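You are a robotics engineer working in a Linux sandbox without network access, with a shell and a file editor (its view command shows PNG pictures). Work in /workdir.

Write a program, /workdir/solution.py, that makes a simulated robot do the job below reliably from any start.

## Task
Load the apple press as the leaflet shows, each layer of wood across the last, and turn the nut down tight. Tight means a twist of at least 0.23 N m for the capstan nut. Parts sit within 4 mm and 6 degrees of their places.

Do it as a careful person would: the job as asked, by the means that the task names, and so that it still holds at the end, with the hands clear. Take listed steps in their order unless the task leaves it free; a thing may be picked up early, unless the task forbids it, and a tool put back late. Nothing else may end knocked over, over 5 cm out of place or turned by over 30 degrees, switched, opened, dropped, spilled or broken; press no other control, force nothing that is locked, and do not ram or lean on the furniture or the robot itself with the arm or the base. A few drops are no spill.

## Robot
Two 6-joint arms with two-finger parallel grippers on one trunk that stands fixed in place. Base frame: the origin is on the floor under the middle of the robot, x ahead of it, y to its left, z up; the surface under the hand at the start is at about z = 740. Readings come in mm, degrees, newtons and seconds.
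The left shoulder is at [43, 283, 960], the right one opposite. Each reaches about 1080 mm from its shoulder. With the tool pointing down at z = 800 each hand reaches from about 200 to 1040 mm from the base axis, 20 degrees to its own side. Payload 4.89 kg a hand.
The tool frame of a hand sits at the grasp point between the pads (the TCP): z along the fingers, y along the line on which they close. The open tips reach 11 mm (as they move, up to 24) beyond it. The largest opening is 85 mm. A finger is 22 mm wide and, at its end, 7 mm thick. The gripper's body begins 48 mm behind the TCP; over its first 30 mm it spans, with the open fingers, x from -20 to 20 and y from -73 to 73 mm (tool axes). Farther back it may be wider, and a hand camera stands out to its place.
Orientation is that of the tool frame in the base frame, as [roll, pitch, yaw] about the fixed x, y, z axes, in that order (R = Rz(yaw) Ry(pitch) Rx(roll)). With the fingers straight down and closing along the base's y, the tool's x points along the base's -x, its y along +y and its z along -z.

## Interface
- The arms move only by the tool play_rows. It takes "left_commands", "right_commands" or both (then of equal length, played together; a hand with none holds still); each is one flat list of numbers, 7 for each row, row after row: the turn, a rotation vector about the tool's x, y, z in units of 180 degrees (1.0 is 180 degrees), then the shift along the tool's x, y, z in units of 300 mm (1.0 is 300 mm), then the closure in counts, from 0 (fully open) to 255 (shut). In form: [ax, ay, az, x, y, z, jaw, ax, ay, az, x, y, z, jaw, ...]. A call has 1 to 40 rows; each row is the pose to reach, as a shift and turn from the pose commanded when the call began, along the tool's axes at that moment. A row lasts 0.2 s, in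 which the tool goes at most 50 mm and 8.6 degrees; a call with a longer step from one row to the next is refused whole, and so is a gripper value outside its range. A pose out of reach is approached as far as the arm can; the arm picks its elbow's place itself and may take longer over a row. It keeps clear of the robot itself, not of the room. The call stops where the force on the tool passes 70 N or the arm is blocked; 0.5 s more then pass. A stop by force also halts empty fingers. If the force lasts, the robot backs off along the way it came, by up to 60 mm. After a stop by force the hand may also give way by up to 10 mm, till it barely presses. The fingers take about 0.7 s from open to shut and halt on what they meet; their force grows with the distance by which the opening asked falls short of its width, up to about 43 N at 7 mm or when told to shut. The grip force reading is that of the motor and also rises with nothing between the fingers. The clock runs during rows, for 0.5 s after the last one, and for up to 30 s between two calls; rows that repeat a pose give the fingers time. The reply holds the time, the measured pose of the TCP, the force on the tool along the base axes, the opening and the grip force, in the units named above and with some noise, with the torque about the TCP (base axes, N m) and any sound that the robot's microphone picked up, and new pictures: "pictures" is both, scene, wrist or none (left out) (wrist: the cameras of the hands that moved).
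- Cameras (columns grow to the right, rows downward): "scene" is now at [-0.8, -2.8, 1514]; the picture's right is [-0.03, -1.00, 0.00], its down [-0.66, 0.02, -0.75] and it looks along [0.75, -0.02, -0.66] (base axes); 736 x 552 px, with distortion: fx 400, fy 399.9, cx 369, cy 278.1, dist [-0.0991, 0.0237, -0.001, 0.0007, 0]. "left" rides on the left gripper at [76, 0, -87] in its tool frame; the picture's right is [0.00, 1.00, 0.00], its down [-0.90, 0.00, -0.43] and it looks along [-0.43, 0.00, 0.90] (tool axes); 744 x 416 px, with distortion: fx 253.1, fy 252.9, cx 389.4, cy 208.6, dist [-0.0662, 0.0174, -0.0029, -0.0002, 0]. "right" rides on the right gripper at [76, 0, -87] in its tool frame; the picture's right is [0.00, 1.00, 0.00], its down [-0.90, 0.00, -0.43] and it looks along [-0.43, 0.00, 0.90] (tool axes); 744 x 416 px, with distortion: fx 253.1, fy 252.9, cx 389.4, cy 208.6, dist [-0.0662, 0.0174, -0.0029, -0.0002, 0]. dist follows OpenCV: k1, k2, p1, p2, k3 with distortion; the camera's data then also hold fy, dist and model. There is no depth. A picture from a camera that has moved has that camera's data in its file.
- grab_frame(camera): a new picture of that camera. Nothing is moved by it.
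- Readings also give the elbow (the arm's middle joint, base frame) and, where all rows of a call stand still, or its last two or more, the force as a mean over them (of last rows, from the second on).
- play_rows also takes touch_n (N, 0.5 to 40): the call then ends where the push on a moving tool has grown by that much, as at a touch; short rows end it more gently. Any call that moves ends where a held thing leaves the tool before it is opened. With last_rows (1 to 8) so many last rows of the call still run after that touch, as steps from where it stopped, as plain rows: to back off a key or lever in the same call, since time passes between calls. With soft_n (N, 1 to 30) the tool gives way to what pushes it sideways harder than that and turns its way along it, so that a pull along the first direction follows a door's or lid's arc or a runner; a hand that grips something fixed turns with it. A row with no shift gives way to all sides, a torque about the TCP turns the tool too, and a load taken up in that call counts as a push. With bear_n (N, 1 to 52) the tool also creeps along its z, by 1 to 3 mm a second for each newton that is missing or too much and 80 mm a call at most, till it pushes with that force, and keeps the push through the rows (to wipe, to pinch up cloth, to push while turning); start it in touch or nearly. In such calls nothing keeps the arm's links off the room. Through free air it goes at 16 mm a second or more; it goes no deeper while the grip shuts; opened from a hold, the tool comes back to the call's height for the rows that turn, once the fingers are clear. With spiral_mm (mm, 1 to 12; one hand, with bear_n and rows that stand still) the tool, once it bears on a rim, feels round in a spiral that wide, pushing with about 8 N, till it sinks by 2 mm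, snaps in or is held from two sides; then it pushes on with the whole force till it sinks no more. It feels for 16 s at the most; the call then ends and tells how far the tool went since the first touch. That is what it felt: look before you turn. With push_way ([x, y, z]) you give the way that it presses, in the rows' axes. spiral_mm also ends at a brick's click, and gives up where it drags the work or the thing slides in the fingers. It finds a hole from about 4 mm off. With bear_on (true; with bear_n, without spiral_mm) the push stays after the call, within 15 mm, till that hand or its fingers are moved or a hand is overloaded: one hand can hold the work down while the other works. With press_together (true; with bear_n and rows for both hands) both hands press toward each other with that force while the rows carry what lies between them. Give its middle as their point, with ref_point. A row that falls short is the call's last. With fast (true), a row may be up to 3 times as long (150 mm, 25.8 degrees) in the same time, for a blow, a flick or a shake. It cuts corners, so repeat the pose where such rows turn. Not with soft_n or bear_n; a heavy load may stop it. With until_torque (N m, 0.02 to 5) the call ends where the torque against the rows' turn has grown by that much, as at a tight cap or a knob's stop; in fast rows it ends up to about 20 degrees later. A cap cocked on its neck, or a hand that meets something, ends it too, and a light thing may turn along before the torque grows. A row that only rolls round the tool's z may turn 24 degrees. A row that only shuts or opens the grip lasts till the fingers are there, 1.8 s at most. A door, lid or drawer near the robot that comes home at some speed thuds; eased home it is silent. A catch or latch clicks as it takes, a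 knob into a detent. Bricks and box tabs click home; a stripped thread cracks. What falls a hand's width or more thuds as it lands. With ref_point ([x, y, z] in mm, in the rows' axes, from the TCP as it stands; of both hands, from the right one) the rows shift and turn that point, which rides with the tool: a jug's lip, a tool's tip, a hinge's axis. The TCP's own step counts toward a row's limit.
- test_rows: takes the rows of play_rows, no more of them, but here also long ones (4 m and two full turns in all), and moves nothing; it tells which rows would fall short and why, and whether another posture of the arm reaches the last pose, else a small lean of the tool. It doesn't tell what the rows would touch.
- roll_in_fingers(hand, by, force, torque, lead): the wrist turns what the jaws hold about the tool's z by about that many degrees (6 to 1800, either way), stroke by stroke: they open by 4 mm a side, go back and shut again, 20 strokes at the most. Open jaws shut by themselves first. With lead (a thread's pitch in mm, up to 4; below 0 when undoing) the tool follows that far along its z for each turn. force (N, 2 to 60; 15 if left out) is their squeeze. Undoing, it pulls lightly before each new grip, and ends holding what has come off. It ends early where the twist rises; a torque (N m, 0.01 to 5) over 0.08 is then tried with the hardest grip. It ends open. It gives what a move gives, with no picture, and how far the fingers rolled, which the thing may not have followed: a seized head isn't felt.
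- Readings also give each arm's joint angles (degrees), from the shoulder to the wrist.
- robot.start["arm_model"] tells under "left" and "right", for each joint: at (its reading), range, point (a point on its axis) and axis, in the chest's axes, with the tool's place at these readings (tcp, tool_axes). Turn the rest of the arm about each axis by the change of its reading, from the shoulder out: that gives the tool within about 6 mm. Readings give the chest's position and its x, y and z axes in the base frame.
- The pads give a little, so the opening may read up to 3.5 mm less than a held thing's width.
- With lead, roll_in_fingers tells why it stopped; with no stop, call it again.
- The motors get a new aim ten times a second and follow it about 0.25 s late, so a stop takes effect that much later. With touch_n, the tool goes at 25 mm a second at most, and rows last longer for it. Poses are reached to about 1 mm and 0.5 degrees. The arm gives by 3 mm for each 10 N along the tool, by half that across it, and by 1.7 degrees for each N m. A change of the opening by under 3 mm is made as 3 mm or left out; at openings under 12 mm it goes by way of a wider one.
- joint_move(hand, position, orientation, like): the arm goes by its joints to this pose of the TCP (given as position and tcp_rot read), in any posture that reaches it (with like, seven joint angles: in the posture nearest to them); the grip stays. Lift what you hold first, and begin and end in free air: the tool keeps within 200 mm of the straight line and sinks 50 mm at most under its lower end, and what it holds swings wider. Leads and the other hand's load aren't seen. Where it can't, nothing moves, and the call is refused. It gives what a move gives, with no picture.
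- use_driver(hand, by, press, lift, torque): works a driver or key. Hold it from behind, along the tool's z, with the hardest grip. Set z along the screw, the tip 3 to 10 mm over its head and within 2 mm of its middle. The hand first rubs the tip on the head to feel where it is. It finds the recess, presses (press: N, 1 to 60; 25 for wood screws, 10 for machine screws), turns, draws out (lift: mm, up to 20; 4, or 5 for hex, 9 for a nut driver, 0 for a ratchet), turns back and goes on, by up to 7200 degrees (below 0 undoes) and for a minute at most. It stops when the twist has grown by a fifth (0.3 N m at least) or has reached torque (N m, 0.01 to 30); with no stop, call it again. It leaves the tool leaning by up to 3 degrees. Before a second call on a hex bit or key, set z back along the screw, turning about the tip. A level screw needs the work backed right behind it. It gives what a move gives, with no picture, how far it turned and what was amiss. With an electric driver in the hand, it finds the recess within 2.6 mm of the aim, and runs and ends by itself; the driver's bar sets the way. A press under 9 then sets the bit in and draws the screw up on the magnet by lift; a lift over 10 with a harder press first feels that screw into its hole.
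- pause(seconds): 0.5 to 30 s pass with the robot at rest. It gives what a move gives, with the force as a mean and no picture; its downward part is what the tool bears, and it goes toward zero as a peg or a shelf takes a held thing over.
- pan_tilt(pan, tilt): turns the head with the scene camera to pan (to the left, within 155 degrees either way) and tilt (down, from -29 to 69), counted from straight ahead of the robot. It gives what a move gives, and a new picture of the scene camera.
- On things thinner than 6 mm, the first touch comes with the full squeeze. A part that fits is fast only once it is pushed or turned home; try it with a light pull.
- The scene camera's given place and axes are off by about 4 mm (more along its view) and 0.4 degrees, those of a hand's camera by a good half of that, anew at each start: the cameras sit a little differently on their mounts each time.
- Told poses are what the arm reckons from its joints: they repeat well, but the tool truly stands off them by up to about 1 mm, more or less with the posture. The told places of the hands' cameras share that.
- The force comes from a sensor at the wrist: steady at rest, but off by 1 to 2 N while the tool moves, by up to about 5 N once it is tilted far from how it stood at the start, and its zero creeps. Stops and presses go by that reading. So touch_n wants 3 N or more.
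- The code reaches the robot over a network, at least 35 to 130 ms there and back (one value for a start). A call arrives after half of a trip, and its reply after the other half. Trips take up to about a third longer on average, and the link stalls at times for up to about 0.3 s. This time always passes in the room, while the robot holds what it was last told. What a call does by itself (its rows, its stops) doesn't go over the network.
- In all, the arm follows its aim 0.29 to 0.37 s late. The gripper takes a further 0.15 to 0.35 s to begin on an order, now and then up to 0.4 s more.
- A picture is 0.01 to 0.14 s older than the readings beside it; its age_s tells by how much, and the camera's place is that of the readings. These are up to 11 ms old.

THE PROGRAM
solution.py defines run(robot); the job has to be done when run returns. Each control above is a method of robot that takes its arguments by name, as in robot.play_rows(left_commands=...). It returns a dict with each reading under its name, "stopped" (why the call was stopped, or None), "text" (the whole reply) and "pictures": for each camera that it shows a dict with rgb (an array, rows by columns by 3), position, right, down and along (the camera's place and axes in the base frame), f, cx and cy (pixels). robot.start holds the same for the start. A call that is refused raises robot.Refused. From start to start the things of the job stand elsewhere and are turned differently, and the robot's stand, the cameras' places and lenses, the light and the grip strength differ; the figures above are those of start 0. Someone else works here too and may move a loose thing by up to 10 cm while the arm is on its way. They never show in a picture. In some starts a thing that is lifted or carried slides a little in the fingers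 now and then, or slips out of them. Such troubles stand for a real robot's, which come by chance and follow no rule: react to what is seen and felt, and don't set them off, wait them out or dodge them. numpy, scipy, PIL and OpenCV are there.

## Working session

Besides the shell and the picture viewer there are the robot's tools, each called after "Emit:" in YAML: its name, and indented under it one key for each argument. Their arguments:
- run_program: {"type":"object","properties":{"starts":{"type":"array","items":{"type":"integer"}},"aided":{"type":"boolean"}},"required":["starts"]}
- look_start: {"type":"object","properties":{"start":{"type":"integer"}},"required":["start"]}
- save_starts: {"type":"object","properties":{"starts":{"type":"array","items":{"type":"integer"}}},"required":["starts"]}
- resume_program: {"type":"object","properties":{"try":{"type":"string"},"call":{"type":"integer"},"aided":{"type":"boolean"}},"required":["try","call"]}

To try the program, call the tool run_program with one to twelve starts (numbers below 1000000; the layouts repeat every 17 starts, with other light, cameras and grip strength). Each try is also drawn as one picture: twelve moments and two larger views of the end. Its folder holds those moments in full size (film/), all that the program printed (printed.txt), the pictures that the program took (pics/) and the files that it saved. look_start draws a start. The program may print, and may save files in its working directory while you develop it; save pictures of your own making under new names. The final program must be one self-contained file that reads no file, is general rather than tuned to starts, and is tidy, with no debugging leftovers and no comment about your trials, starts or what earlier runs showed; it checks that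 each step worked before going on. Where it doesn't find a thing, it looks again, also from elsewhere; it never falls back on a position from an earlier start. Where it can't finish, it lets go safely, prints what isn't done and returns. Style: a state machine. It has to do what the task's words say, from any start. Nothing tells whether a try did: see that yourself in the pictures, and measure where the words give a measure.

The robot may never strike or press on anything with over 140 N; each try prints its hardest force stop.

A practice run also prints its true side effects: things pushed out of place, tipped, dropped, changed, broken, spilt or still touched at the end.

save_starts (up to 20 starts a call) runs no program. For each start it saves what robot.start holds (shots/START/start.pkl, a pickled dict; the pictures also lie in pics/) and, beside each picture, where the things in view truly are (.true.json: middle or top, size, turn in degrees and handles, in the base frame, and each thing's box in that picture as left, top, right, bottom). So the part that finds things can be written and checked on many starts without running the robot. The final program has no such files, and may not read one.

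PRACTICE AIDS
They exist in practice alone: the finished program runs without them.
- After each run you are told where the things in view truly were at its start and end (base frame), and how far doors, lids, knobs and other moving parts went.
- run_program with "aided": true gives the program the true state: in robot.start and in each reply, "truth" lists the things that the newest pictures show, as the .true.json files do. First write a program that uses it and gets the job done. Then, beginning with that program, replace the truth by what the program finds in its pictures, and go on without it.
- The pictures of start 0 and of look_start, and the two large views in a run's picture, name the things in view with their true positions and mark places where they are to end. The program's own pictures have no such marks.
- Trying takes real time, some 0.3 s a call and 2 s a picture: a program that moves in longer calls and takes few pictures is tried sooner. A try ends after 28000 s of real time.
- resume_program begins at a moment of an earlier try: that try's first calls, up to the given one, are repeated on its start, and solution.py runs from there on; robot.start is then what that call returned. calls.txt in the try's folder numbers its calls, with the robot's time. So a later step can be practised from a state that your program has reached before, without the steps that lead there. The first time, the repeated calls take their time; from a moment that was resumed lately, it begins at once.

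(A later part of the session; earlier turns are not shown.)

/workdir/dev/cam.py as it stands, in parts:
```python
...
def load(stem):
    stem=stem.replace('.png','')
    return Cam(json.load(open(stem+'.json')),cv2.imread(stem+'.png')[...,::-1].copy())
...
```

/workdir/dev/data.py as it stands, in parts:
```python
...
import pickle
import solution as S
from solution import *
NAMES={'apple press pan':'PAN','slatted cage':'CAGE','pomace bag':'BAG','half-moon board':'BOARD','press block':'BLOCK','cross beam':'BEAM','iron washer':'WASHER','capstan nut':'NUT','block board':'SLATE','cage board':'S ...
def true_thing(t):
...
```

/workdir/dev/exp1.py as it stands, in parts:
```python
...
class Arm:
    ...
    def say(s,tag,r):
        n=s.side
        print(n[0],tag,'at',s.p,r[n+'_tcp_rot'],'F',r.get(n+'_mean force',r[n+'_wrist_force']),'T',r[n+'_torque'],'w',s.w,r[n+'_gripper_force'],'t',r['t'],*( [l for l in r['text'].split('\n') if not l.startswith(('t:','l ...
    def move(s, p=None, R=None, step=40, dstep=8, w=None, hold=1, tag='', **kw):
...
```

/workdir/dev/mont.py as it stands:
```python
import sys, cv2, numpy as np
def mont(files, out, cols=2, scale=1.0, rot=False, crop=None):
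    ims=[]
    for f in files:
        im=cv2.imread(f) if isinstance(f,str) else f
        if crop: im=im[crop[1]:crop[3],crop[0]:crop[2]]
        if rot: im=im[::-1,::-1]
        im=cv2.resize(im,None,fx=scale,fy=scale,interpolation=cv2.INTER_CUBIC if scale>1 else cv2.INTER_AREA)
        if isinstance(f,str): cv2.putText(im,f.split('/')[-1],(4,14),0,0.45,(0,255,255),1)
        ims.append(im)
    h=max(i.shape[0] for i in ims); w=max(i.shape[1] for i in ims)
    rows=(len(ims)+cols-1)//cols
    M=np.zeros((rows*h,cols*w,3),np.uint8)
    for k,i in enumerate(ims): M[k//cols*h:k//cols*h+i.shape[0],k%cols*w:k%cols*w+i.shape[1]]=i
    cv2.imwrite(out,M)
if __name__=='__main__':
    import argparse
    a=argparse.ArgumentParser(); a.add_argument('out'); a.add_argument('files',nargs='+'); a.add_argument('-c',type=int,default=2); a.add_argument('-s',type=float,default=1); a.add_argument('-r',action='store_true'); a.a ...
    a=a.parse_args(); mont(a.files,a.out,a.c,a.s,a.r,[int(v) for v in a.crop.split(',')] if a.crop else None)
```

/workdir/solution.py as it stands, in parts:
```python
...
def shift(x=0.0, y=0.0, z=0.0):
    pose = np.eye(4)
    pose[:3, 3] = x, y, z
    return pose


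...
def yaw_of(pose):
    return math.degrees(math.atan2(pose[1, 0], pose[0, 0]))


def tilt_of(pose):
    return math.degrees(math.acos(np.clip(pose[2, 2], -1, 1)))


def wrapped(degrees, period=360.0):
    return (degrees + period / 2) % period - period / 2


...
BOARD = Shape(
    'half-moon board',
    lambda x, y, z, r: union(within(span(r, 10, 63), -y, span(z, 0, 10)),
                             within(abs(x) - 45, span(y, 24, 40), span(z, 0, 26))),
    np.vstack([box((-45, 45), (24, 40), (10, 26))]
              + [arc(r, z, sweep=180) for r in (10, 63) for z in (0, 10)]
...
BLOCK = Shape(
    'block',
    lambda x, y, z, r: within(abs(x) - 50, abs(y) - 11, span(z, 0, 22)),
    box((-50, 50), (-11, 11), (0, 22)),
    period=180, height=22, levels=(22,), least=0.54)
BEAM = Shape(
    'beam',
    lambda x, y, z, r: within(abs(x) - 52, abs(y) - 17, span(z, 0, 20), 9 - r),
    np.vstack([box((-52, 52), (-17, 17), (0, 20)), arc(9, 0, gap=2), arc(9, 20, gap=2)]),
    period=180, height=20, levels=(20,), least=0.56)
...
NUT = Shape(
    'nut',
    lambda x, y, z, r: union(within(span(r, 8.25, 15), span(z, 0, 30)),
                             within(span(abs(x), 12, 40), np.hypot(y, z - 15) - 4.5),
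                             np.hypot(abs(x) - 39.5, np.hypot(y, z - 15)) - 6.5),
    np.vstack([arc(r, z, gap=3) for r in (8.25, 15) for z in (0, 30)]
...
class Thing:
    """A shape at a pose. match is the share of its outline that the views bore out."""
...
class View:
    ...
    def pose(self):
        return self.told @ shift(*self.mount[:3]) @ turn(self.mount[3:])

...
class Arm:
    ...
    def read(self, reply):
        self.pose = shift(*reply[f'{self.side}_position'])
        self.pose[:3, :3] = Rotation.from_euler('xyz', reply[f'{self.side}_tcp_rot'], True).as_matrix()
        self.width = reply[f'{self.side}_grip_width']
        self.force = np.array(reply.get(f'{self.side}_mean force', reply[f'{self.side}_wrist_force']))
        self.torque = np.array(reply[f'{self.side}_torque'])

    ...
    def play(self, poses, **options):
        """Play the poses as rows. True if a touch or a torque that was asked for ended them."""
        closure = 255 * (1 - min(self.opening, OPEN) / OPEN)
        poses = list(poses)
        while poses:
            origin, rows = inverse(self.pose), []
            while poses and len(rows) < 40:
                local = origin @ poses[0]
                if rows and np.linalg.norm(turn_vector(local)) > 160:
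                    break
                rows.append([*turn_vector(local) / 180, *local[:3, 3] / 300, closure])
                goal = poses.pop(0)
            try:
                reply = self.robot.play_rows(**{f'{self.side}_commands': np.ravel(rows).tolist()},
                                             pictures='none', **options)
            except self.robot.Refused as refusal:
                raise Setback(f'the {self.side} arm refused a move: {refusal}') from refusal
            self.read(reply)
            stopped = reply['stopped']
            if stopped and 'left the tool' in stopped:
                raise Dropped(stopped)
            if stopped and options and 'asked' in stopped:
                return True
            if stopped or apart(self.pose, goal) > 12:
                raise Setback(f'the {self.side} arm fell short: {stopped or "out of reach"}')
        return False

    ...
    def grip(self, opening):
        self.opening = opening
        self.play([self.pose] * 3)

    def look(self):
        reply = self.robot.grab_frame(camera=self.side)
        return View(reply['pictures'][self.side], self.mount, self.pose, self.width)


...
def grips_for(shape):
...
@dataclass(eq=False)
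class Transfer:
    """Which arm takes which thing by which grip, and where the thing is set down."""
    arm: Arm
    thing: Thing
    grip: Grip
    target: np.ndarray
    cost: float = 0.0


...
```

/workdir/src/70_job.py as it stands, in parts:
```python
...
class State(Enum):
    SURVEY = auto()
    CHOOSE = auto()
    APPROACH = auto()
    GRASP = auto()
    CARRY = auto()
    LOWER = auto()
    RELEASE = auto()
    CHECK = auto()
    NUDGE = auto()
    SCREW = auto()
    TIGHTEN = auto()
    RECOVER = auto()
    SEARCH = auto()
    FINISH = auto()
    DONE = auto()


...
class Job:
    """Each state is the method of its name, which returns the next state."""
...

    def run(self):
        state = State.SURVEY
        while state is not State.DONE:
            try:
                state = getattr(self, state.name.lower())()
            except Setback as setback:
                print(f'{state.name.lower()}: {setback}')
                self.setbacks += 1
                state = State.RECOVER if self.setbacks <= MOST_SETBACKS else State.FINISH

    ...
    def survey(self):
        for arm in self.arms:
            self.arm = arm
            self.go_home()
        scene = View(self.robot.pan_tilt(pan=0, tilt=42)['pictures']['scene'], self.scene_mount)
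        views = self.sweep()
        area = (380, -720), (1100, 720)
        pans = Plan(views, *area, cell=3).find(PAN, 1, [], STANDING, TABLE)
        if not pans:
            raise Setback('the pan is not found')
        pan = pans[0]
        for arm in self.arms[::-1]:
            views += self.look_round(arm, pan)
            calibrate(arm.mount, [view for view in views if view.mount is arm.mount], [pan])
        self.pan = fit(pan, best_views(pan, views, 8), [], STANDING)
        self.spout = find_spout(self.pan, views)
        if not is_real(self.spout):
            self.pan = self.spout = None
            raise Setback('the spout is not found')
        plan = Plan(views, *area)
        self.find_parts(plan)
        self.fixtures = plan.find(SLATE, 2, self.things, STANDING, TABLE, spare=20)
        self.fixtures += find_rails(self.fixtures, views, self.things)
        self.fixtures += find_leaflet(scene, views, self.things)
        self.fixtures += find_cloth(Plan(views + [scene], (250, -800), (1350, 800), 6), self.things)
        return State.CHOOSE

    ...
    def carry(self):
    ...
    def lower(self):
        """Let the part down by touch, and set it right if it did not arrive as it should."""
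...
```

```bash
cd /workdir && cat > dev/tracer.py <<'E'


# ---- development tracer (appended by dev/build.py debug; never in the final file) ----
import os as _os, pickle as _pickle, time as _time, traceback as _tb, io as _io
_log = open('log.txt', 'w', buffering=1)
_S = dict(calls=0, truth=None, fresh=False, t=0.0)
def say(*a): print(*a, file=_log)
def _r(v, n=1): return np.round(np.asarray(v, float), n).tolist()
def _pose(p): return f'{_r(p[:3, 3])} yaw {yaw_of(p):.1f} tilt {tilt_of(p):.1f}'
_NAMES = {'apple press pan': 'pan', 'slatted cage': 'cage', 'pomace bag': 'bag', 'half-moon board': 'half-moon board',
          'press block': 'block', 'cross beam': 'beam', 'iron washer': 'washer', 'capstan nut': 'nut'}
def _vs(thing):
    ts = [t for t in _S['truth'] or [] if _NAMES.get(t['name']) == thing.shape.name]
    if not ts: return ''
    c = carry(thing.pose, np.array([[0, 31.5 if thing.shape is BOARD else 0, thing.shape.height / 2]]))[0]
    t = min(ts, key=lambda t: np.linalg.norm(c - t['centre']))
    yaw = t['yaw'] + (90 if thing.shape is BLOCK else 0)
    dy = wrapped(yaw_of(thing.pose) - yaw, thing.shape.period) if thing.shape in (BOARD, BLOCK, BEAM, NUT) else 0
    return f" | ERR {_r(c - t['centre'])} dyaw {dy:.1f} true tilt {t['tilt']}"
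class _Robot:
    def __init__(s, robot): s._r = robot; s.start = robot.start; s.Refused = robot.Refused
    def __getattr__(s, name):
        f = getattr(s._r, name)
        def call(**kw):
            _S['calls'] += 1
            try: r = f(**kw)
            except s.Refused as e:
                say(f"  #{_S['calls']} {name} REFUSED {e}"); raise
            if r.get('pictures') and 'truth' in r: _S['truth'] = r['truth']['things'] if isinstance(r['truth'], dict) else r['truth']
            side = next((h for h in ('left', 'right') if h + '_commands' in kw or kw.get('camera') == h or kw.get('hand') == h), None)
            opts = {k: v for k, v in kw.items() if 'commands' not in k and k != 'pictures'}
            n = len(kw.get(f'{side}_commands', [])) // 7
            line = f"  #{_S['calls']} t{r.get('t', 0):.0f} {name[:4]} {n or ''} {opts or ''}"
            if side and name != 'grab_frame':
                line += f" {side[0]} {r[side + '_position']} {r[side + '_tcp_rot']} w{r[side + '_grip_width']} F{r.get(side + '_mean force', r[side + '_wrist_force'])} T{r[side + '_torque']}"
            extra = [l for l in r['text'].split('\n') if not l.startswith(('t:', 'left_', 'right_', 'chest', 'head', 'left joint', 'right joint', 'picture', 'truth')) and l.strip()]
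            if name != 'grab_frame' and extra: line += ' !! ' + ' / '.join(extra)[:300]
            say(line)
            return r
        return call
_fit = fit
def fit(thing, views, others, spread, *a, **k):
    out = _fit(thing, views, others, spread, *a, **k)
    import sys
    caller = sys._getframe(1).f_code.co_name
    if not caller.startswith(('find', '<')):
        say(f'    fit[{caller}] {thing.shape.name} n{len(views)} m{out.match:.2f} moved {_r(out.middle - thing.middle)} {_pose(out.pose)}{_vs(out)}')
    return out
_SHAPES = {v.name: v for v in list(globals().values()) if isinstance(v, Shape)}
class _P(_pickle.Pickler):
    def persistent_id(s, o):
        if isinstance(o, Shape): return ('shape', o.name)
        if isinstance(o, View): return ('view',)
        if isinstance(o, _Robot): return ('robot',)
        if isinstance(o, State): return ('state', o.name)
        if type(o).__name__ in ('Thing', 'Arm', 'Grip', 'Transfer') and id(o) not in s.busy:
            return None
    def reducer_override(s, o):
        if isinstance(o, type) and o.__name__ in ('Thing', 'Arm', 'Grip', 'Transfer'):
            return (str, ('class:' + o.__name__,))
        if type(o).__name__ in ('Thing', 'Arm', 'Grip', 'Transfer'):
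            import types
            return (types.SimpleNamespace, (), dict(vars(o), _cls=type(o).__name__))
        return NotImplemented
def _snapshot(job, state):
    with open(f"state_{_S['calls']:04d}_{state.name}.pkl", 'wb') as f:
        p = _P(f); p.busy = set(); p.dump((dict(vars(job)), state))
def _restore(path, robot):
    class U(_pickle.Unpickler):
        def persistent_load(s, k):
            return {'shape': lambda: _SHAPES[k[1]], 'view': lambda: None, 'robot': lambda: robot, 'state': lambda: State[k[1]]}[k[0]]()
    fields, state = U(open(path, 'rb')).load()
    seen = {}
    def conv(o):
        if id(o) in seen: return seen[id(o)]
        if hasattr(o, '_cls'):
            new = seen[id(o)] = object.__new__(globals()[o._cls])
            for k, v in vars(o).items():
                if k != '_cls': setattr(new, k, [] if k == 'views' else conv(v))
            return new
        if isinstance(o, list): return [conv(x) for x in o]
        if isinstance(o, tuple): return tuple(conv(x) for x in o)
        if isinstance(o, dict): return {k: conv(x) for k, x in o.items()}
        return o
    return conv(fields), state
def _wrap(state):
    inner = getattr(Job, state.name.lower())
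    def method(self):
        c0 = _time.process_time()
        say(f"== {state.name} at call {_S['calls']}")
        if state.name in ('CHOOSE', 'CARRY', 'CHECK', 'SCREW', 'TIGHTEN', 'RECOVER', 'SEARCH', 'APPROACH'):
            try: _snapshot(self, state)
            except Exception as e: say('snapshot failed', repr(e))
        try: out = inner(self)
        except Setback as e:
            say('** SETBACK', e); raise
        if state.name in ('SURVEY', 'SEARCH'):
            say('   mounts', [_r(a.mount, 2) for a in self.arms])
            for t in self.things: say(f'   have {t.shape.name} m{t.match:.2f} {_pose(t.pose)}')
        if state.name == 'CHOOSE' and self.transfer:
            t = self.transfer
            say(f'   plan {t.thing.shape.name} {t.arm.side} cost {t.cost:.1f} place {self.place} grip at {_r(t.grip.pose[:3, 3])} lean {180 - tilt_of(t.grip.pose):.0f} askew {t.grip.askew} open {t.grip.opening}')
        if _time.process_time() - c0 > 3: say(f'   cpu {_time.process_time() - c0:.0f} s')
        return out
    setattr(Job, state.name.lower(), method)
for _state in State:
    if _state is not State.DONE: _wrap(_state)
def run(robot):
    robot = _Robot(robot)
    try:
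        if robot.start.get('t', 0) > 0:
            path = open('/workdir/dev/resume.txt').read().strip()
            fields, state = _restore(path, robot)
            _S['calls'] = int(_os.path.basename(path).split('_')[1])
            robot.start = dict(_pickle.load(open('/workdir/shots/0/start.pkl', 'rb')), **robot.start)
            job = Job(robot); vars(job).update(fields)
            job.run(state)
        else:
            Job(robot).run()
    except Exception:
        say(_tb.format_exc()); raise
E
cat > dev/build.py <<'E'
import glob, sys
text='\n\n'.join(open(f).read().rstrip('\n')+'\n' for f in sorted(glob.glob('/workdir/src/*.py')))
open('/workdir/dev/clean.py','w').write(text)
if 'debug' in sys.argv: text+=open('/workdir/dev/tracer.py').read()
open('/workdir/solution.py','w').write(text)
E
sed -i 's/^import solution as S/import clean as S/; s/^from solution import \*/from clean import */' dev/data.py
python3 - <<'E'
import re
p='/workdir/src/70_job.py'; s=open(p).read()
s=s.replace("""    def run(self):
        state = State.SURVEY
""","""    def run(self, state=State.SURVEY):
""")
open(p,'w').write(s)
E
python3 dev/build.py debug; cd w && python3 - <<'E'
import sys; sys.path.insert(0,'/workdir'); sys.path.insert(0,'/workdir/dev')
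import solution as S, pickle
class R:
    class Refused(Exception): pass
    start=pickle.load(open('/workdir/shots/2/start.pkl','rb'))
r=S._Robot(R()); j=S.Job(r)
j.pan=S.Thing(S.PAN,S.shift(1,2,3)); j.loose=[S.Thing(S.BAG,S.shift(1,2,3))]; j.transfer=S.Transfer(j.arms[1],j.loose[0],S.grips_for(S.BAG)[0],S.shift())
S._snapshot(j,S.State.CHOOSE)
f,st=S._restore('state_0000_CHOOSE.pkl',r); print(st,f['transfer'].arm is f['arms'][1], f['transfer'].thing is f['loose'][0], type(f['arm']), f['arm'].robot is r, f['layers'][0][0] is S.BAG)
E
```

```text
State.CHOOSE True True <class 'solution.Arm'> True True
```

Emit:
run_program:
  starts: [0,6,10,16]
  aided: true

```text
start 0: the program ran to its end; ended at 442 s after 326 calls; force stops 1, the hardest at 70 N; side effects: none; picture: runs/015_start0/film.png
truly, at the start (base frame, mm): apple press pan middle [729.0, -40.0, 840.0], turned -94.0 degrees; slatted cage middle [826.0, 389.0, 790.0], turned -90.0 degrees; pomace bag middle [650.0, 188.0, 766.0], turned -90.0 degrees; pomace bag middle [805.0, -390.0, 766.0], turned -90.0 degrees; half-moon board middle [575.0, 357.0, 762.0], turned -135.0 degrees; press block middle [810.0, -210.0, 761.0], turned -90.0 degrees; half-moon board middle [812.0, 201.0, 763.0], turned 175.0 degrees; press block middle [810.0, -270.0, 761.0], turned -90.0 degrees; cross beam middle [705.0, -250.0, 760.0], turned -90.0 degrees; iron washer middle [698.0, -353.0, 753.0], turned 48.0 degrees; capstan nut middle [559.0, -361.0, 755.0], turned 114.0 degrees; block board middle [730.0, -320.0, 749.0], turned -90.0 degrees; cage board middle [728.0, 260.0, 745.0], turned -90.0 degrees
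truly, at the end (base frame, mm): apple press pan middle [723.0, -38.0, 840.0], turned -97.0 degrees; slatted cage middle [826.0, 389.0, 790.0], turned -90.0 degrees; pomace bag middle [662.0, 89.0, 798.0], turned 140.0 degrees; pomace bag middle [805.0, -390.0, 766.0], turned -90.0 degrees; half-moon board middle [575.0, 357.0, 762.0], turned -135.0 degrees; press block middle [810.0, -210.0, 761.0], turned -90.0 degrees; half-moon board middle [812.0, 201.0, 763.0], turned 175.0 degrees; press block middle [810.0, -270.0, 761.0], turned -90.0 degrees; cross beam middle [705.0, -250.0, 760.0], turned -90.0 degrees; iron washer middle [698.0, -353.0, 753.0], turned 48.0 degrees; capstan nut middle [559.0, -361.0, 755.0], turned 114.0 degrees
lower: the bag does not go down
lower: the left arm fell short: stopped in row 17 (left hand): the force on the tool passed its limit at 70 N (the readings are from after the stop); the commanded pose is now the measured one
lower: the bag does not go down
lower: the bag does not go down
lower: the bag does not go down
lower: the bag does not go down
lower: the bag does not go down
lower: the bag does not go down
lower: the bag does not go down
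lower: the bag does not go down
lower: the bag does not go down
Not done: bag, bag, cage, half-moon board, half-moon board, block, block, beam, washer, nut, tightening the nut

start 6: the program ran to its end; ended at 781 s after 395 calls; force stops 0; side effects: none; picture: runs/015_start6/film.png
truly, at the start (base frame, mm): apple press pan middle [855.0, -30.0, 840.0], turned -94.0 degrees; slatted cage middle [868.0, 362.0, 792.0], turned 5.0 degrees; pomace bag middle [757.0, 177.0, 766.0], turned 85.0 degrees; pomace bag middle [898.0, -382.0, 766.0], turned -88.0 degrees; half-moon board middle [706.0, 370.0, 763.0], turned 57.0 degrees; press block middle [896.0, -202.0, 761.0], turned -88.0 degrees; half-moon board middle [967.0, 166.0, 763.0], turned 28.0 degrees; press block middle [899.0, -262.0, 761.0], turned -88.0 degrees; cross beam middle [769.0, -245.0, 760.0], turned -91.0 degrees; iron washer middle [797.0, -392.0, 753.0], turned 7.0 degrees; capstan nut middle [660.0, -362.0, 755.0], turned 38.0 degrees; cage board middle [830.0, 260.0, 745.0], turned -90.0 degrees
truly, at the end (base frame, mm): apple press pan middle [855.0, -30.0, 840.0], turned -94.0 degrees; slatted cage middle [854.0, -30.0, 822.0], turned -45.0 degrees; pomace bag middle [857.0, -29.0, 796.0], turned -34.0 degrees; pomace bag middle [855.0, -31.0, 829.0], turned -33.0 degrees; half-moon board middle [822.0, -27.0, 859.0], turned 86.0 degrees; press block middle [856.0, 0.0, 883.0], turned -94.0 degrees; half-moon board middle [888.0, -32.0, 859.0], turned -94.0 degrees; press block middle [851.0, -60.0, 883.0], turned -94.0 degrees; cross beam middle [854.0, -30.0, 904.0], turned -94.0 degrees; iron washer middle [855.0, -30.0, 917.0], turned 141.0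 degrees; capstan nut middle [855.0, -30.0, 947.0], turned -63.0 degrees
The bag is in place.
The bag is in place.
The cage is in place.
The half-moon board is in place.
The half-moon board is in place.
The block is in place.
The block is in place.
The beam is in place.
grasp: the washer is not between the fingers (0 mm)
grasp: the washer is not between the fingers (0 mm)
grasp: stopped in row 3 (right hand): the held thing left the tool; the commanded pose is now the measured one
The washer is in place.
The nut is in place.
screw: no free way for the right arm
screw: no free way for the right arm
screw: no free way for the right arm
screw: no free way for the right arm
screw: no free way for the right arm
screw: no free way for the right arm
screw: no free way for the right arm
screw: no free way for the right arm
screw: no free way for the right arm
screw: no free way for the right arm
screw: no free way for the right arm
Not done: tightening the nut

start 10: the program ran to its end; ended at 1316 s after 767 calls; force stops 0; side effects: none; picture: runs/015_start10/film.png
truly, at the start (base frame, mm): apple press pan middle [740.0, 30.0, 840.0], turned 90.0 degrees; slatted cage middle [648.0, -377.0, 790.0], turned -33.0 degrees; pomace bag middle [847.0, -188.0, 766.0], turned 90.0 degrees; pomace bag middle [695.0, 390.0, 766.0], turned 90.0 degrees; half-moon board middle [929.0, -363.0, 761.0], turned 179.0 degrees; press block middle [714.0, 199.0, 761.0], turned -87.0 degrees; half-moon board middle [643.0, -163.0, 763.0], turned -40.0 degrees; press block middle [635.0, 282.0, 761.0], turned -96.0 degrees; cross beam middle [794.0, 278.0, 760.0], turned -91.0 degrees; iron washer middle [829.0, 443.0, 753.0], turned 166.0 degrees; capstan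 nut middle [882.0, 297.0, 765.0], turned 48.0 degrees; apple press leaflet middle [470.0, 415.0, 873.0], turned 90.0 degrees; cage board middle [770.0, -260.0, 745.0], turned 90.0 degrees; block board middle [770.0, 320.0, 749.0], turned 90.0 degrees; small red t-shirt middle [489.0, 21.0, 772.0], its own corners (two of the hem, then the upper outer ends) [[574.0, 35.0, 742.0], [497.0, 17.0, 741.0], [441.0, 119.0, 741.0], [546.0, -53.0, 741.0]], the middle of its top edge [399.0, 48.0, 742.0], 21% lying open
truly, at the end (base frame, mm): apple press pan middle [740.0, 30.0, 840.0], turned 90.0 degrees; slatted cage middle [740.0, 29.0, 822.0], turned -90.0 degrees; pomace bag middle [741.0, 31.0, 829.0], turned -151.0 degrees; pomace bag middle [741.0, 32.0, 796.0], turned 91.0 degrees; half-moon board middle [774.0, 29.0, 859.0], turned -90.0 degrees; press block middle [739.0, 1.0, 883.0], turned -91.0 degrees; half-moon board middle [708.0, 29.0, 859.0], turned 90.0 degrees; press block middle [741.0, 60.0, 883.0], turned -90.0 degrees; cross beam middle [741.0, 30.0, 904.0], turned 90.0 degrees; iron washer middle [740.0, 30.0, 917.0], turned -45.0 degrees; capstan nut middle [740.0, 30.0, 936.0], turned -121.0 degrees; apple press leaflet middle [470.0, 415.0, 873.0], turned 90.0 degrees
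The bag is in place.
The bag is in place.
The cage is in place.
The half-moon board is in place.
The half-moon board is in place.
The block is in place.
The block is in place.
The beam is in place.
The washer is in place.
The nut is in place.
Not done: tightening the nut

start 16: the program ran to its end; ended at 993 s after 497 calls; force stops 0; side effects: none; picture: runs/015_start16/film.png
truly, at the start (base frame, mm): apple press pan middle [809.0, -79.0, 840.0], turned -95.0 degrees; slatted cage middle [939.0, 302.0, 789.0], turned 166.0 degrees; pomace bag middle [703.0, 138.0, 766.0], turned -90.0 degrees; pomace bag middle [855.0, -440.0, 766.0], turned -90.0 degrees; half-moon board middle [674.0, 306.0, 763.0], turned -36.0 degrees; press block middle [801.0, -238.0, 761.0], turned -78.0 degrees; half-moon board middle [901.0, 103.0, 763.0], turned 170.0 degrees; press block middle [831.0, -323.0, 761.0], turned 66.0 degrees; cross beam middle [947.0, -281.0, 755.0], turned 85.0 degrees; iron washer middle [718.0, -406.0, 758.0], turned 74.0 degrees; capstan nut middle [680.0, -300.0, 765.0], turned -90.0 degrees; cage board middle [780.0, 210.0, 745.0], turned -90.0 degrees; block board middle [780.0, -370.0, 749.0], turned -90.0 degrees
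truly, at the end (base frame, mm): apple press pan middle [809.0, -79.0, 840.0], turned -95.0 degrees; slatted cage middle [808.0, -78.0, 822.0], turned 150.0 degrees; pomace bag middle [808.0, -76.0, 796.0], turned -155.0 degrees; pomace bag middle [809.0, -78.0, 829.0], turned 23.0 degrees; half-moon board middle [843.0, -82.0, 859.0], turned -95.0 degrees; press block middle [810.0, -49.0, 883.0], turned -95.0 degrees; half-moon board middle [776.0, -76.0, 859.0], turned 84.0 degrees; press block middle [804.0, -108.0, 883.0], turned 85.0 degrees; cross beam middle [809.0, -80.0, 904.0], turned 85.0 degrees; iron washer middle [809.0, -80.0, 917.0], turned 81.0 degrees; capstan nut middle [809.0, -79.0, 936.0], turned -127.0 degrees
The bag is in place.
The bag is in place.
The cage is in place.
The half-moon board is in place.
The half-moon board is in place.
The block is in place.
The block is in place.
The beam is in place.
The washer is in place.
The nut is in place.
The nut is tight, at 0.36 N m.
```

```bash
cd /workdir && ls runs | tail -5 && ls runs/015_start0 | head -50 && grep -n "" runs/015_start0/log.txt | sed -n '1,400p' | awk '/== CHOOSE/{f=1} f' | head -90 | cut -c1-260
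```

```text
014_start2
015_start0
015_start10
015_start16
015_start6
calls.txt
film
film.png
log.txt
pics
printed.txt
solution.py
state_0048_APPROACH.pkl
state_0048_CHOOSE.pkl
state_0055_CARRY.pkl
state_0081_RECOVER.pkl
state_0082_CARRY.pkl
state_0089_RECOVER.pkl
state_0090_CARRY.pkl
state_0115_RECOVER.pkl
state_0116_CARRY.pkl
state_0141_RECOVER.pkl
state_0142_CARRY.pkl
state_0167_RECOVER.pkl
state_0168_CARRY.pkl
state_0193_RECOVER.pkl
state_0194_CARRY.pkl
state_0219_RECOVER.pkl
state_0220_CARRY.pkl
state_0245_RECOVER.pkl
state_0246_CARRY.pkl
state_0271_RECOVER.pkl
state_0272_CARRY.pkl
state_0297_RECOVER.pkl
state_0298_CARRY.pkl
70:== CHOOSE at call 48
71:   plan bag left cost 6.6 place 0 grip at [-23.8, -41.3, 34.5] lean 18 askew 0 open 60
72:== APPROACH at call 48
73:  #49 t95 play 24  l [649.6, 116.4, 867.4] [162.9, -1.2, 179.6] w85.1 F[-0.3, -0.9, 0.2] T[0.14, -0.04, 0.0]
74:  #50 t0 grab  {'camera': 'left'}
75:    fit[approach] bag n1 m0.65 moved [0.6, -0.5, -0.4] [650.2, 187.6, 750.0] yaw 29.7 tilt 1.0 | ERR [0.5, -0.3, 0.5] dyaw 0.0 true tilt 0
76:    fit[has_gone] half-moon board n1 m0.68 moved [0.5, -0.1, -0.4] [814.9, 231.5, 749.9] yaw 175.2 tilt 0.5 | ERR [0.4, -0.9, 0.1] dyaw 0.2 true tilt 0
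77:    fit[has_gone] half-moon board n1 m0.62 moved [-0.1, 0.1, -0.3] [554.3, 378.9, 746.4] yaw -133.7 tilt 7.4 | ERR [0.1, 0.1, 0.2] dyaw 1.3 true tilt 8
78:    fit[approach] bag n4 m0.65 moved [0.2, -0.2, -0.1] [649.9, 187.7, 750.3] yaw 29.5 tilt 1.0 | ERR [0.1, -0.1, 0.8] dyaw 0.0 true tilt 0
79:== GRASP at call 50
80:  #51 t97 play 2  l [650.4, 127.3, 828.3] [162.9, -0.7, 179.5] w60.4 F[-0.2, -1.1, 0.6] T[0.14, -0.03, 0.01]
81:  #52 t98 play 3  l [650.4, 127.3, 828.3] [162.9, -0.7, 179.5] w60.4 F[-0.27, -1.21, 0.16] T[0.15, -0.05, 0.0]
82:  #53 t101 play 9 {'touch_n': 5.0} l [650.3, 139.9, 785.2] [162.9, -0.7, 179.5] w60.4 F[-0.4, -1.0, -0.3] T[0.17, -0.07, -0.01]
83:  #54 t104 play 3  l [650.2, 140.5, 786.3] [162.7, -0.6, 179.6] w48.5 F[-0.76, -0.3, 2.15] T[0.04, 0.12, -0.05]
84:  #55 t106 play 7 {'touch_n': 15} l [649.9, 139.8, 819.9] [162.9, -0.7, 179.6] w48.5 F[-0.2, -0.7, -4.0] T[0.01, -0.02, -0.01]
85:== CARRY at call 55
86:  #56 t111 play 21  l [605.3, 42.0, 1003.6] [161.9, -0.2, 56.4] w47.1 F[-1.1, 0.5, -2.7] T[-0.02, -0.03, 0.0]
87:  #57 t115 play 20 {'touch_n': 5.0} l [684.0, -12.0, 1003.0] [161.8, 0.3, 56.4] w47.1 F[-1.6, 0.4, -2.5] T[0.01, -0.09, 0.02]
88:  #58 t0 grab  {'camera': 'left'}
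89:    fit[measure_load] bag n1 m0.63 moved [-1.0, -0.3, 0.7] [723.7, -39.7, 968.5] yaw -93.8 tilt 5.0 | ERR [-0.2, -0.6, -0.0] dyaw 0.0 true tilt 5
90:    fit[measure_load] bag n1 m0.63 moved [-1.0, -0.3, 0.8] [723.7, -39.7, 968.6] yaw -93.7 tilt 5.2 | ERR [-0.2, -0.5, 0.0] dyaw 0.0 true tilt 5
91:    fit[follow_pan] pan n1 m0.66 moved [-1.0, 1.2, 0.0] [728.5, -40.6, 740.2] yaw 0.0 tilt 0.1 | ERR [-0.4, -0.5, 0.2] dyaw 0.0 true tilt 0
92:== LOWER at call 58
93:  #59 t117 play 2  l [684.3, -11.5, 1006.3] [166.9, -1.6, 56.4] w47.1 F[-0.9, 0.5, -2.6] T[0.01, 0.0, 0.0]
94:  #60 t118 play 2  l [685.4, -11.3, 1006.5] [166.5, -1.5, 56.4] w47.1 F[-1.2, 0.3, -2.4] T[0.03, -0.05, 0.01]
95:  #61 t120 play 6 {'touch_n': 5.0} l [684.9, -12.2, 980.2] [166.5, -1.5, 56.4] w47.1 F[-1.2, 0.1, -2.4] T[0.06, -0.03, 0.02]
96:  #62 t122 play 5 {'touch_n': 5.0} l [685.4, -11.4, 970.8] [166.5, -1.5, 56.4] w47.1 F[-1.0, 0.3, -1.8] T[0.03, 0.01, 0.02]
97:  #63 t126 play 30 {'touch_n': 5.0} l [684.1, -10.8, 896.2] [166.6, -1.5, 56.4] w47.1 F[-3.3, 1.5, -4.0] T[0.08, -0.02, 0.03] !! stopped in row 17 (left hand): the force on the tool changed by as much as was asked; the commanded pose now lies on the row's l
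98:  #64 t0 grab  {'camera': 'left'}
99:    fit[measure_load] bag n1 m0.62 moved [-0.5, -0.4, -0.1] [721.3, -36.3, 857.6] yaw -93.8 tilt 0.3 | ERR [-0.6, -1.2, 0.1] dyaw 0.0 true tilt 1
100:    fit[measure_load] bag n1 m0.63 moved [-0.6, -0.4, -0.2] [721.3, -36.4, 857.6] yaw -93.7 tilt 0.3 | ERR [-0.7, -1.3, 0.1] dyaw 0.0 true tilt 1
101:  #65 t127 play 1 {'touch_n': 15} l [685.1, -12.1, 902.4] [166.5, -1.5, 56.4] w47.1 F[-1.2, -0.1, -3.0] T[0.08, -0.05, 0.03]
102:  #66 t128 play 2  l [685.0, -11.0, 902.6] [166.5, -1.5, 56.4] w47.1 F[-1.2, -0.1, -3.0] T[0.08, -0.06, 0.02]
103:  #67 t129 play 16 {'touch_n': 5.0} l [684.7, -10.7, 899.0] [166.4, -1.5, 56.4] w47.1 F[-3.3, 0.5, -3.3] T[0.06, -0.16, 0.0] !! stopped in row 3 (left hand): the force on the tool changed by as much as was asked; the commanded pose now lies on the row's li
104:  #68 t0 grab  {'camera': 'left'}
105:    fit[measure_load] bag n1 m0.65 moved [0.2, 0.1, 0.5] [722.2, -36.2, 861.1] yaw -93.8 tilt 0.5 | ERR [-0.8, -1.1, 0.6] dyaw 0.0 true tilt 1
106:    fit[measure_load] bag n1 m0.64 moved [0.2, 0.1, 0.5] [722.2, -36.2, 861.1] yaw -93.8 tilt 0.5 | ERR [-0.8, -1.1, 0.6] dyaw 0.0 true tilt 1
107:  #69 t130 play 1 {'touch_n': 15} l [685.1, -10.9, 904.5] [166.5, -1.5, 56.4] w47.1 F[-1.1, -0.2, -3.1] T[0.09, -0.04, 0.02]
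108:  #70 t131 play 2  l [684.7, -11.7, 904.2] [166.7, -2.0, 56.4] w47.1 F[-1.4, 0.0, -2.7] T[0.05, -0.08, 0.02]
109:  #71 t132 play 17 {'touch_n': 5.0} l [685.0, -11.5, 900.5] [166.6, -2.0, 56.4] w47.1 F[-3.2, 1.3, -2.6] T[0.03, -0.15, 0.03] !! stopped in row 3 (left hand): the force on the tool changed by as much as was asked; the commanded pose now lies on the row's l
110:  #72 t0 grab  {'camera': 'left'}
111:    fit[measure_load] bag n1 m0.65 moved [-0.0, 0.1, -0.1] [722.6, -36.5, 862.3] yaw -93.8 tilt 0.2 | ERR [-0.5, -0.6, -0.2] dyaw 0.0 true tilt 1
112:    fit[measure_load] bag n1 m0.65 moved [-0.0, 0.1, -0.1] [722.6, -36.6, 862.3] yaw -93.7 tilt 0.2 | ERR [-0.4, -0.6, -0.2] dyaw 0.0 true tilt 1
113:  #73 t133 play 1 {'touch_n': 15} l [684.9, -11.7, 906.1] [166.7, -2.0, 56.4] w47.1 F[-1.0, 0.2, -2.8] T[0.06, -0.03, 0.01]
114:  #74 t134 play 2  l [685.0, -11.7, 906.1] [166.7, -2.0, 56.4] w47.1 F[-1.4, 0.2, -3.1] T[0.05, -0.08, 0.01]
115:  #75 t136 play 17 {'touch_n': 5.0} l [684.8, -11.4, 900.9] [166.6, -2.0, 56.4] w47.1 F[-3.7, 1.3, -2.2] T[0.02, -0.16, 0.01] !! stopped in row 3 (left hand): the force on the tool changed by as much as was asked; the commanded pose now lies on the row's l
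116:  #76 t0 grab  {'camera': 'left'}
117:    fit[measure_load] bag n1 m0.63 moved [0.3, -0.2, -0.1] [722.7, -36.6, 862.6] yaw -93.8 tilt 0.3 | ERR [-0.3, -0.7, 0.1] dyaw 0.0 true tilt 1
118:    fit[measure_load] bag n1 m0.64 moved [0.3, -0.2, -0.1] [722.7, -36.7, 862.6] yaw -93.8 tilt 0.2 | ERR [-0.3, -0.7, 0.1] dyaw 0.0 true tilt 1
119:  #77 t137 play 1 {'touch_n': 15} l [685.2, -11.8, 906.4] [166.7, -2.0, 56.4] w47.1 F[-1.2, 0.2, -3.0] T[0.05, -0.06, 0.0]
120:  #78 t138 play 2  l [685.3, -11.7, 906.5] [166.7, -1.6, 56.4] w47.1 F[-1.2, 0.1, -2.8] T[0.06, -0.04, 0.01]
121:  #79 t139 play 17 {'touch_n': 5.0} l [684.9, -11.2, 900.9] [166.6, -1.6, 56.4] w47.1 F[-3.6, 1.5, -2.4] T[0.02, -0.1, 0.01] !! stopped in row 3 (left hand): the force on the tool changed by as much as was asked; the commanded pose now lies on the row's li
122:  #80 t0 grab  {'camera': 'left'}
123:    fit[measure_load] bag n1 m0.65 moved [-0.3, -0.4, -0.1] [722.4, -37.1, 862.5] yaw -93.8 tilt 0.2 | ERR [-0.6, -1.0, 0.0] dyaw 0.0 true tilt 1
124:    fit[measure_load] bag n1 m0.65 moved [-0.3, -0.4, -0.0] [722.4, -37.1, 862.6] yaw -93.8 tilt 0.3 | ERR [-0.6, -1.0, 0.1] dyaw 0.0 true tilt 1
125:  #81 t140 play 1 {'touch_n': 15} l [685.8, -11.5, 906.6] [166.7, -1.6, 56.4] w47.1 F[-1.2, 0.3, -2.8] T[0.02, -0.05, 0.0]
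126:** SETBACK the bag does not go down
127:== RECOVER at call 81
128:  #82 t145 play 20 {'touch_n': 15} l [685.3, -11.6, 1006.2] [166.7, -1.6, 56.4] w47.1 F[-1.1, 0.3, -3.1] T[0.04, -0.03, -0.01]
129:== CARRY at call 82
130:  #83 t146 play 2  l [685.3, -11.6, 1006.7] [166.9, -1.6, 56.9] w47.1 F[-1.1, -0.1, -2.8] T[0.09, -0.03, 0.01]
131:  #84 t0 grab  {'camera': 'left'}
132:    fit[measure_load] bag n1 m0.66 moved [-0.3, 0.8, -0.1] [722.5, -36.2, 968.0] yaw -93.3 tilt 0.3 | ERR [-0.4, -0.2, 0.5] dyaw 0.0 true tilt 1
133:    fit[measure_load] bag n1 m0.65 moved [-0.3, 0.8, -0.1] [722.5, -36.2, 968.0] yaw -93.2 tilt 0.3 | ERR [-0.4, -0.2, 0.5] dyaw 0.0 true tilt 1
134:    fit[follow_pan] pan n1 m0.66 moved [-0.3, -0.2, 0.0] [728.2, -40.8, 740.2] yaw 0.0 tilt 0.1 | ERR [-0.7, -0.7, 0.2] dyaw 0.0 true tilt 0
135:== LOWER at call 84
136:  #85 t147 play 2  l [685.3, -11.5, 1006.5] [166.6, -2.0, 56.4] w47.1 F[-1.2, -0.1, -2.8] T[0.08, -0.04, 0.01]
137:  #86 t148 play 2  l [685.2, -12.1, 1006.3] [166.6, -1.6, 56.4] w47.1 F[-1.1, 0.0, -2.8] T[0.09, -0.03, 0.02]
138:  #87 t150 play 6 {'touch_n': 5.0} l [684.9, -12.3, 981.2] [166.4, -1.9, 56.9] w47.1 F[-1.3, 0.3, -1.6] T[0.05, -0.03, 0.02]
139:  #88 t152 play 6 {'touch_n': 5.0} l [685.4, -12.3, 969.9] [166.6, -1.5, 56.5] w47.1 F[-1.1, -0.1, -2.2] T[0.1, -0.01, 0.02]
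140:  #89 t156 play 30 {'touch_n': 5.0} l [684.7, -12.3, 899.3] [165.7, -1.4, 56.6] w47.1 F[-3.3, 1.6, -1.7] T[0.0, -0.11, 0.01] !! stops so far: 1, the hardest at 70 N / stopped in row 17 (left hand): the force on the tool passed its limit at 70 N (the readin
141:** SETBACK the left arm fell short: stopped in row 17 (left hand): the force on the tool passed its limit at 70 N (the readings are from after the stop); the commanded pose is now the measured one
142:== RECOVER at call 89
143:  #90 t161 play 22 {'touch_n': 15} l [685.8, -11.8, 1007.2] [166.0, -1.4, 56.6] w47.1 F[-1.1, 0.3, -2.6] T[0.04, -0.03, 0.0] !! stops so far: 1, the hardest at 70 N
144:== CARRY at call 90
145:  #91 t162 play 2  l [684.6, -13.0, 1006.2] [166.5, -1.8, 56.6] w47.1 F[-1.3, -0.2, -2.4] T[0.1, -0.05, 0.03] !! stops so far: 1, the hardest at 70 N
146:  #92 t0 grab  {'camera': 'left'}
147:    fit[measure_load] bag n1 m0.65 moved [0.7, -0.3, 0.1] [722.7, -38.1, 967.9] yaw -93.6 tilt 0.3 | ERR [-0.3, -1.1, 0.4] dyaw 0.0 true tilt 1
148:    fit[measure_load] bag n1 m0.66 moved [0.8, -0.3, 0.1] [722.8, -38.2, 967.8] yaw -93.5 tilt 0.3 | ERR [-0.3, -1.2, 0.3] dyaw 0.0 true tilt 1
149:    fit[follow_pan] pan n1 m0.68 moved [0.5, -0.2, 0.0] [728.7, -41.0, 740.2] yaw 0.0 tilt 0.1 | ERR [-0.2, -0.9, 0.2] dyaw 0.0 true tilt 0
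150:== LOWER at call 92
151:  #93 t164 play 2  l [685.7, -11.8, 1007.0] [166.7, -1.8, 56.5] w47.1 F[-1.0, 0.2, -2.2] T[0.06, -0.02, 0.0] !! stops so far: 1, the hardest at 70 N
152:  #94 t165 play 2  l [684.8, -11.7, 1007.0] [166.7, -1.4, 56.5] w47.1 F[-1.0, 0.0, -2.3] T[0.09, 0.0, 0.02] !! stops so far: 1, the hardest at 70 N
153:  #95 t167 play 6 {'touch_n': 5.0} l [685.1, -11.9, 980.1] [166.7, -1.4, 56.5] w47.1 F[-0.8, 0.0, -2.0] T[0.08, 0.03, 0.02] !! stops so far: 1, the hardest at 70 N
154:  #96 t169 play 5 {'touch_n': 5.0} l [684.9, -11.8, 970.4] [166.5, -1.7, 56.5] w47.1 F[-1.2, -0.1, -1.6] T[0.11, -0.02, 0.01] !! stops so far: 1, the hardest at 70 N
155:  #97 t172 play 30 {'touch_n': 5.0} l [683.4, -11.2, 898.1] [166.8, -1.7, 56.6] w47.1 F[-5.9, 2.9, -3.9] T[0.02, -0.16, 0.02] !! stops so far: 1, the hardest at 70 N / stopped in row 17 (left hand): the force on the tool changed by as much as was asked; th
156:  #98 t0 grab  {'camera': 'left'}
157:    fit[measure_load] bag n1 m0.64 moved [-0.1, 0.1, -0.0] [721.2, -36.3, 859.5] yaw -93.6 tilt 0.2 | ERR [-0.7, -0.2, 0.0] dyaw 0.0 true tilt 1
158:    fit[measure_load] bag n1 m0.63 moved [-0.1, 0.1, -0.0] [721.2, -36.3, 859.5] yaw -93.6 tilt 0.1 | ERR [-0.8, -0.2, 0.0] dyaw 0.0 true tilt 1
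159:  #99 t174 play 1 {'touch_n': 15} l [684.3, -12.2, 905.2] [166.8, -1.7, 56.5] w47.1 F[-0.9, -0.1, -2.7] T[0.08, 0.01, 0.0] !! stops so far: 1, the hardest at 70 N
```

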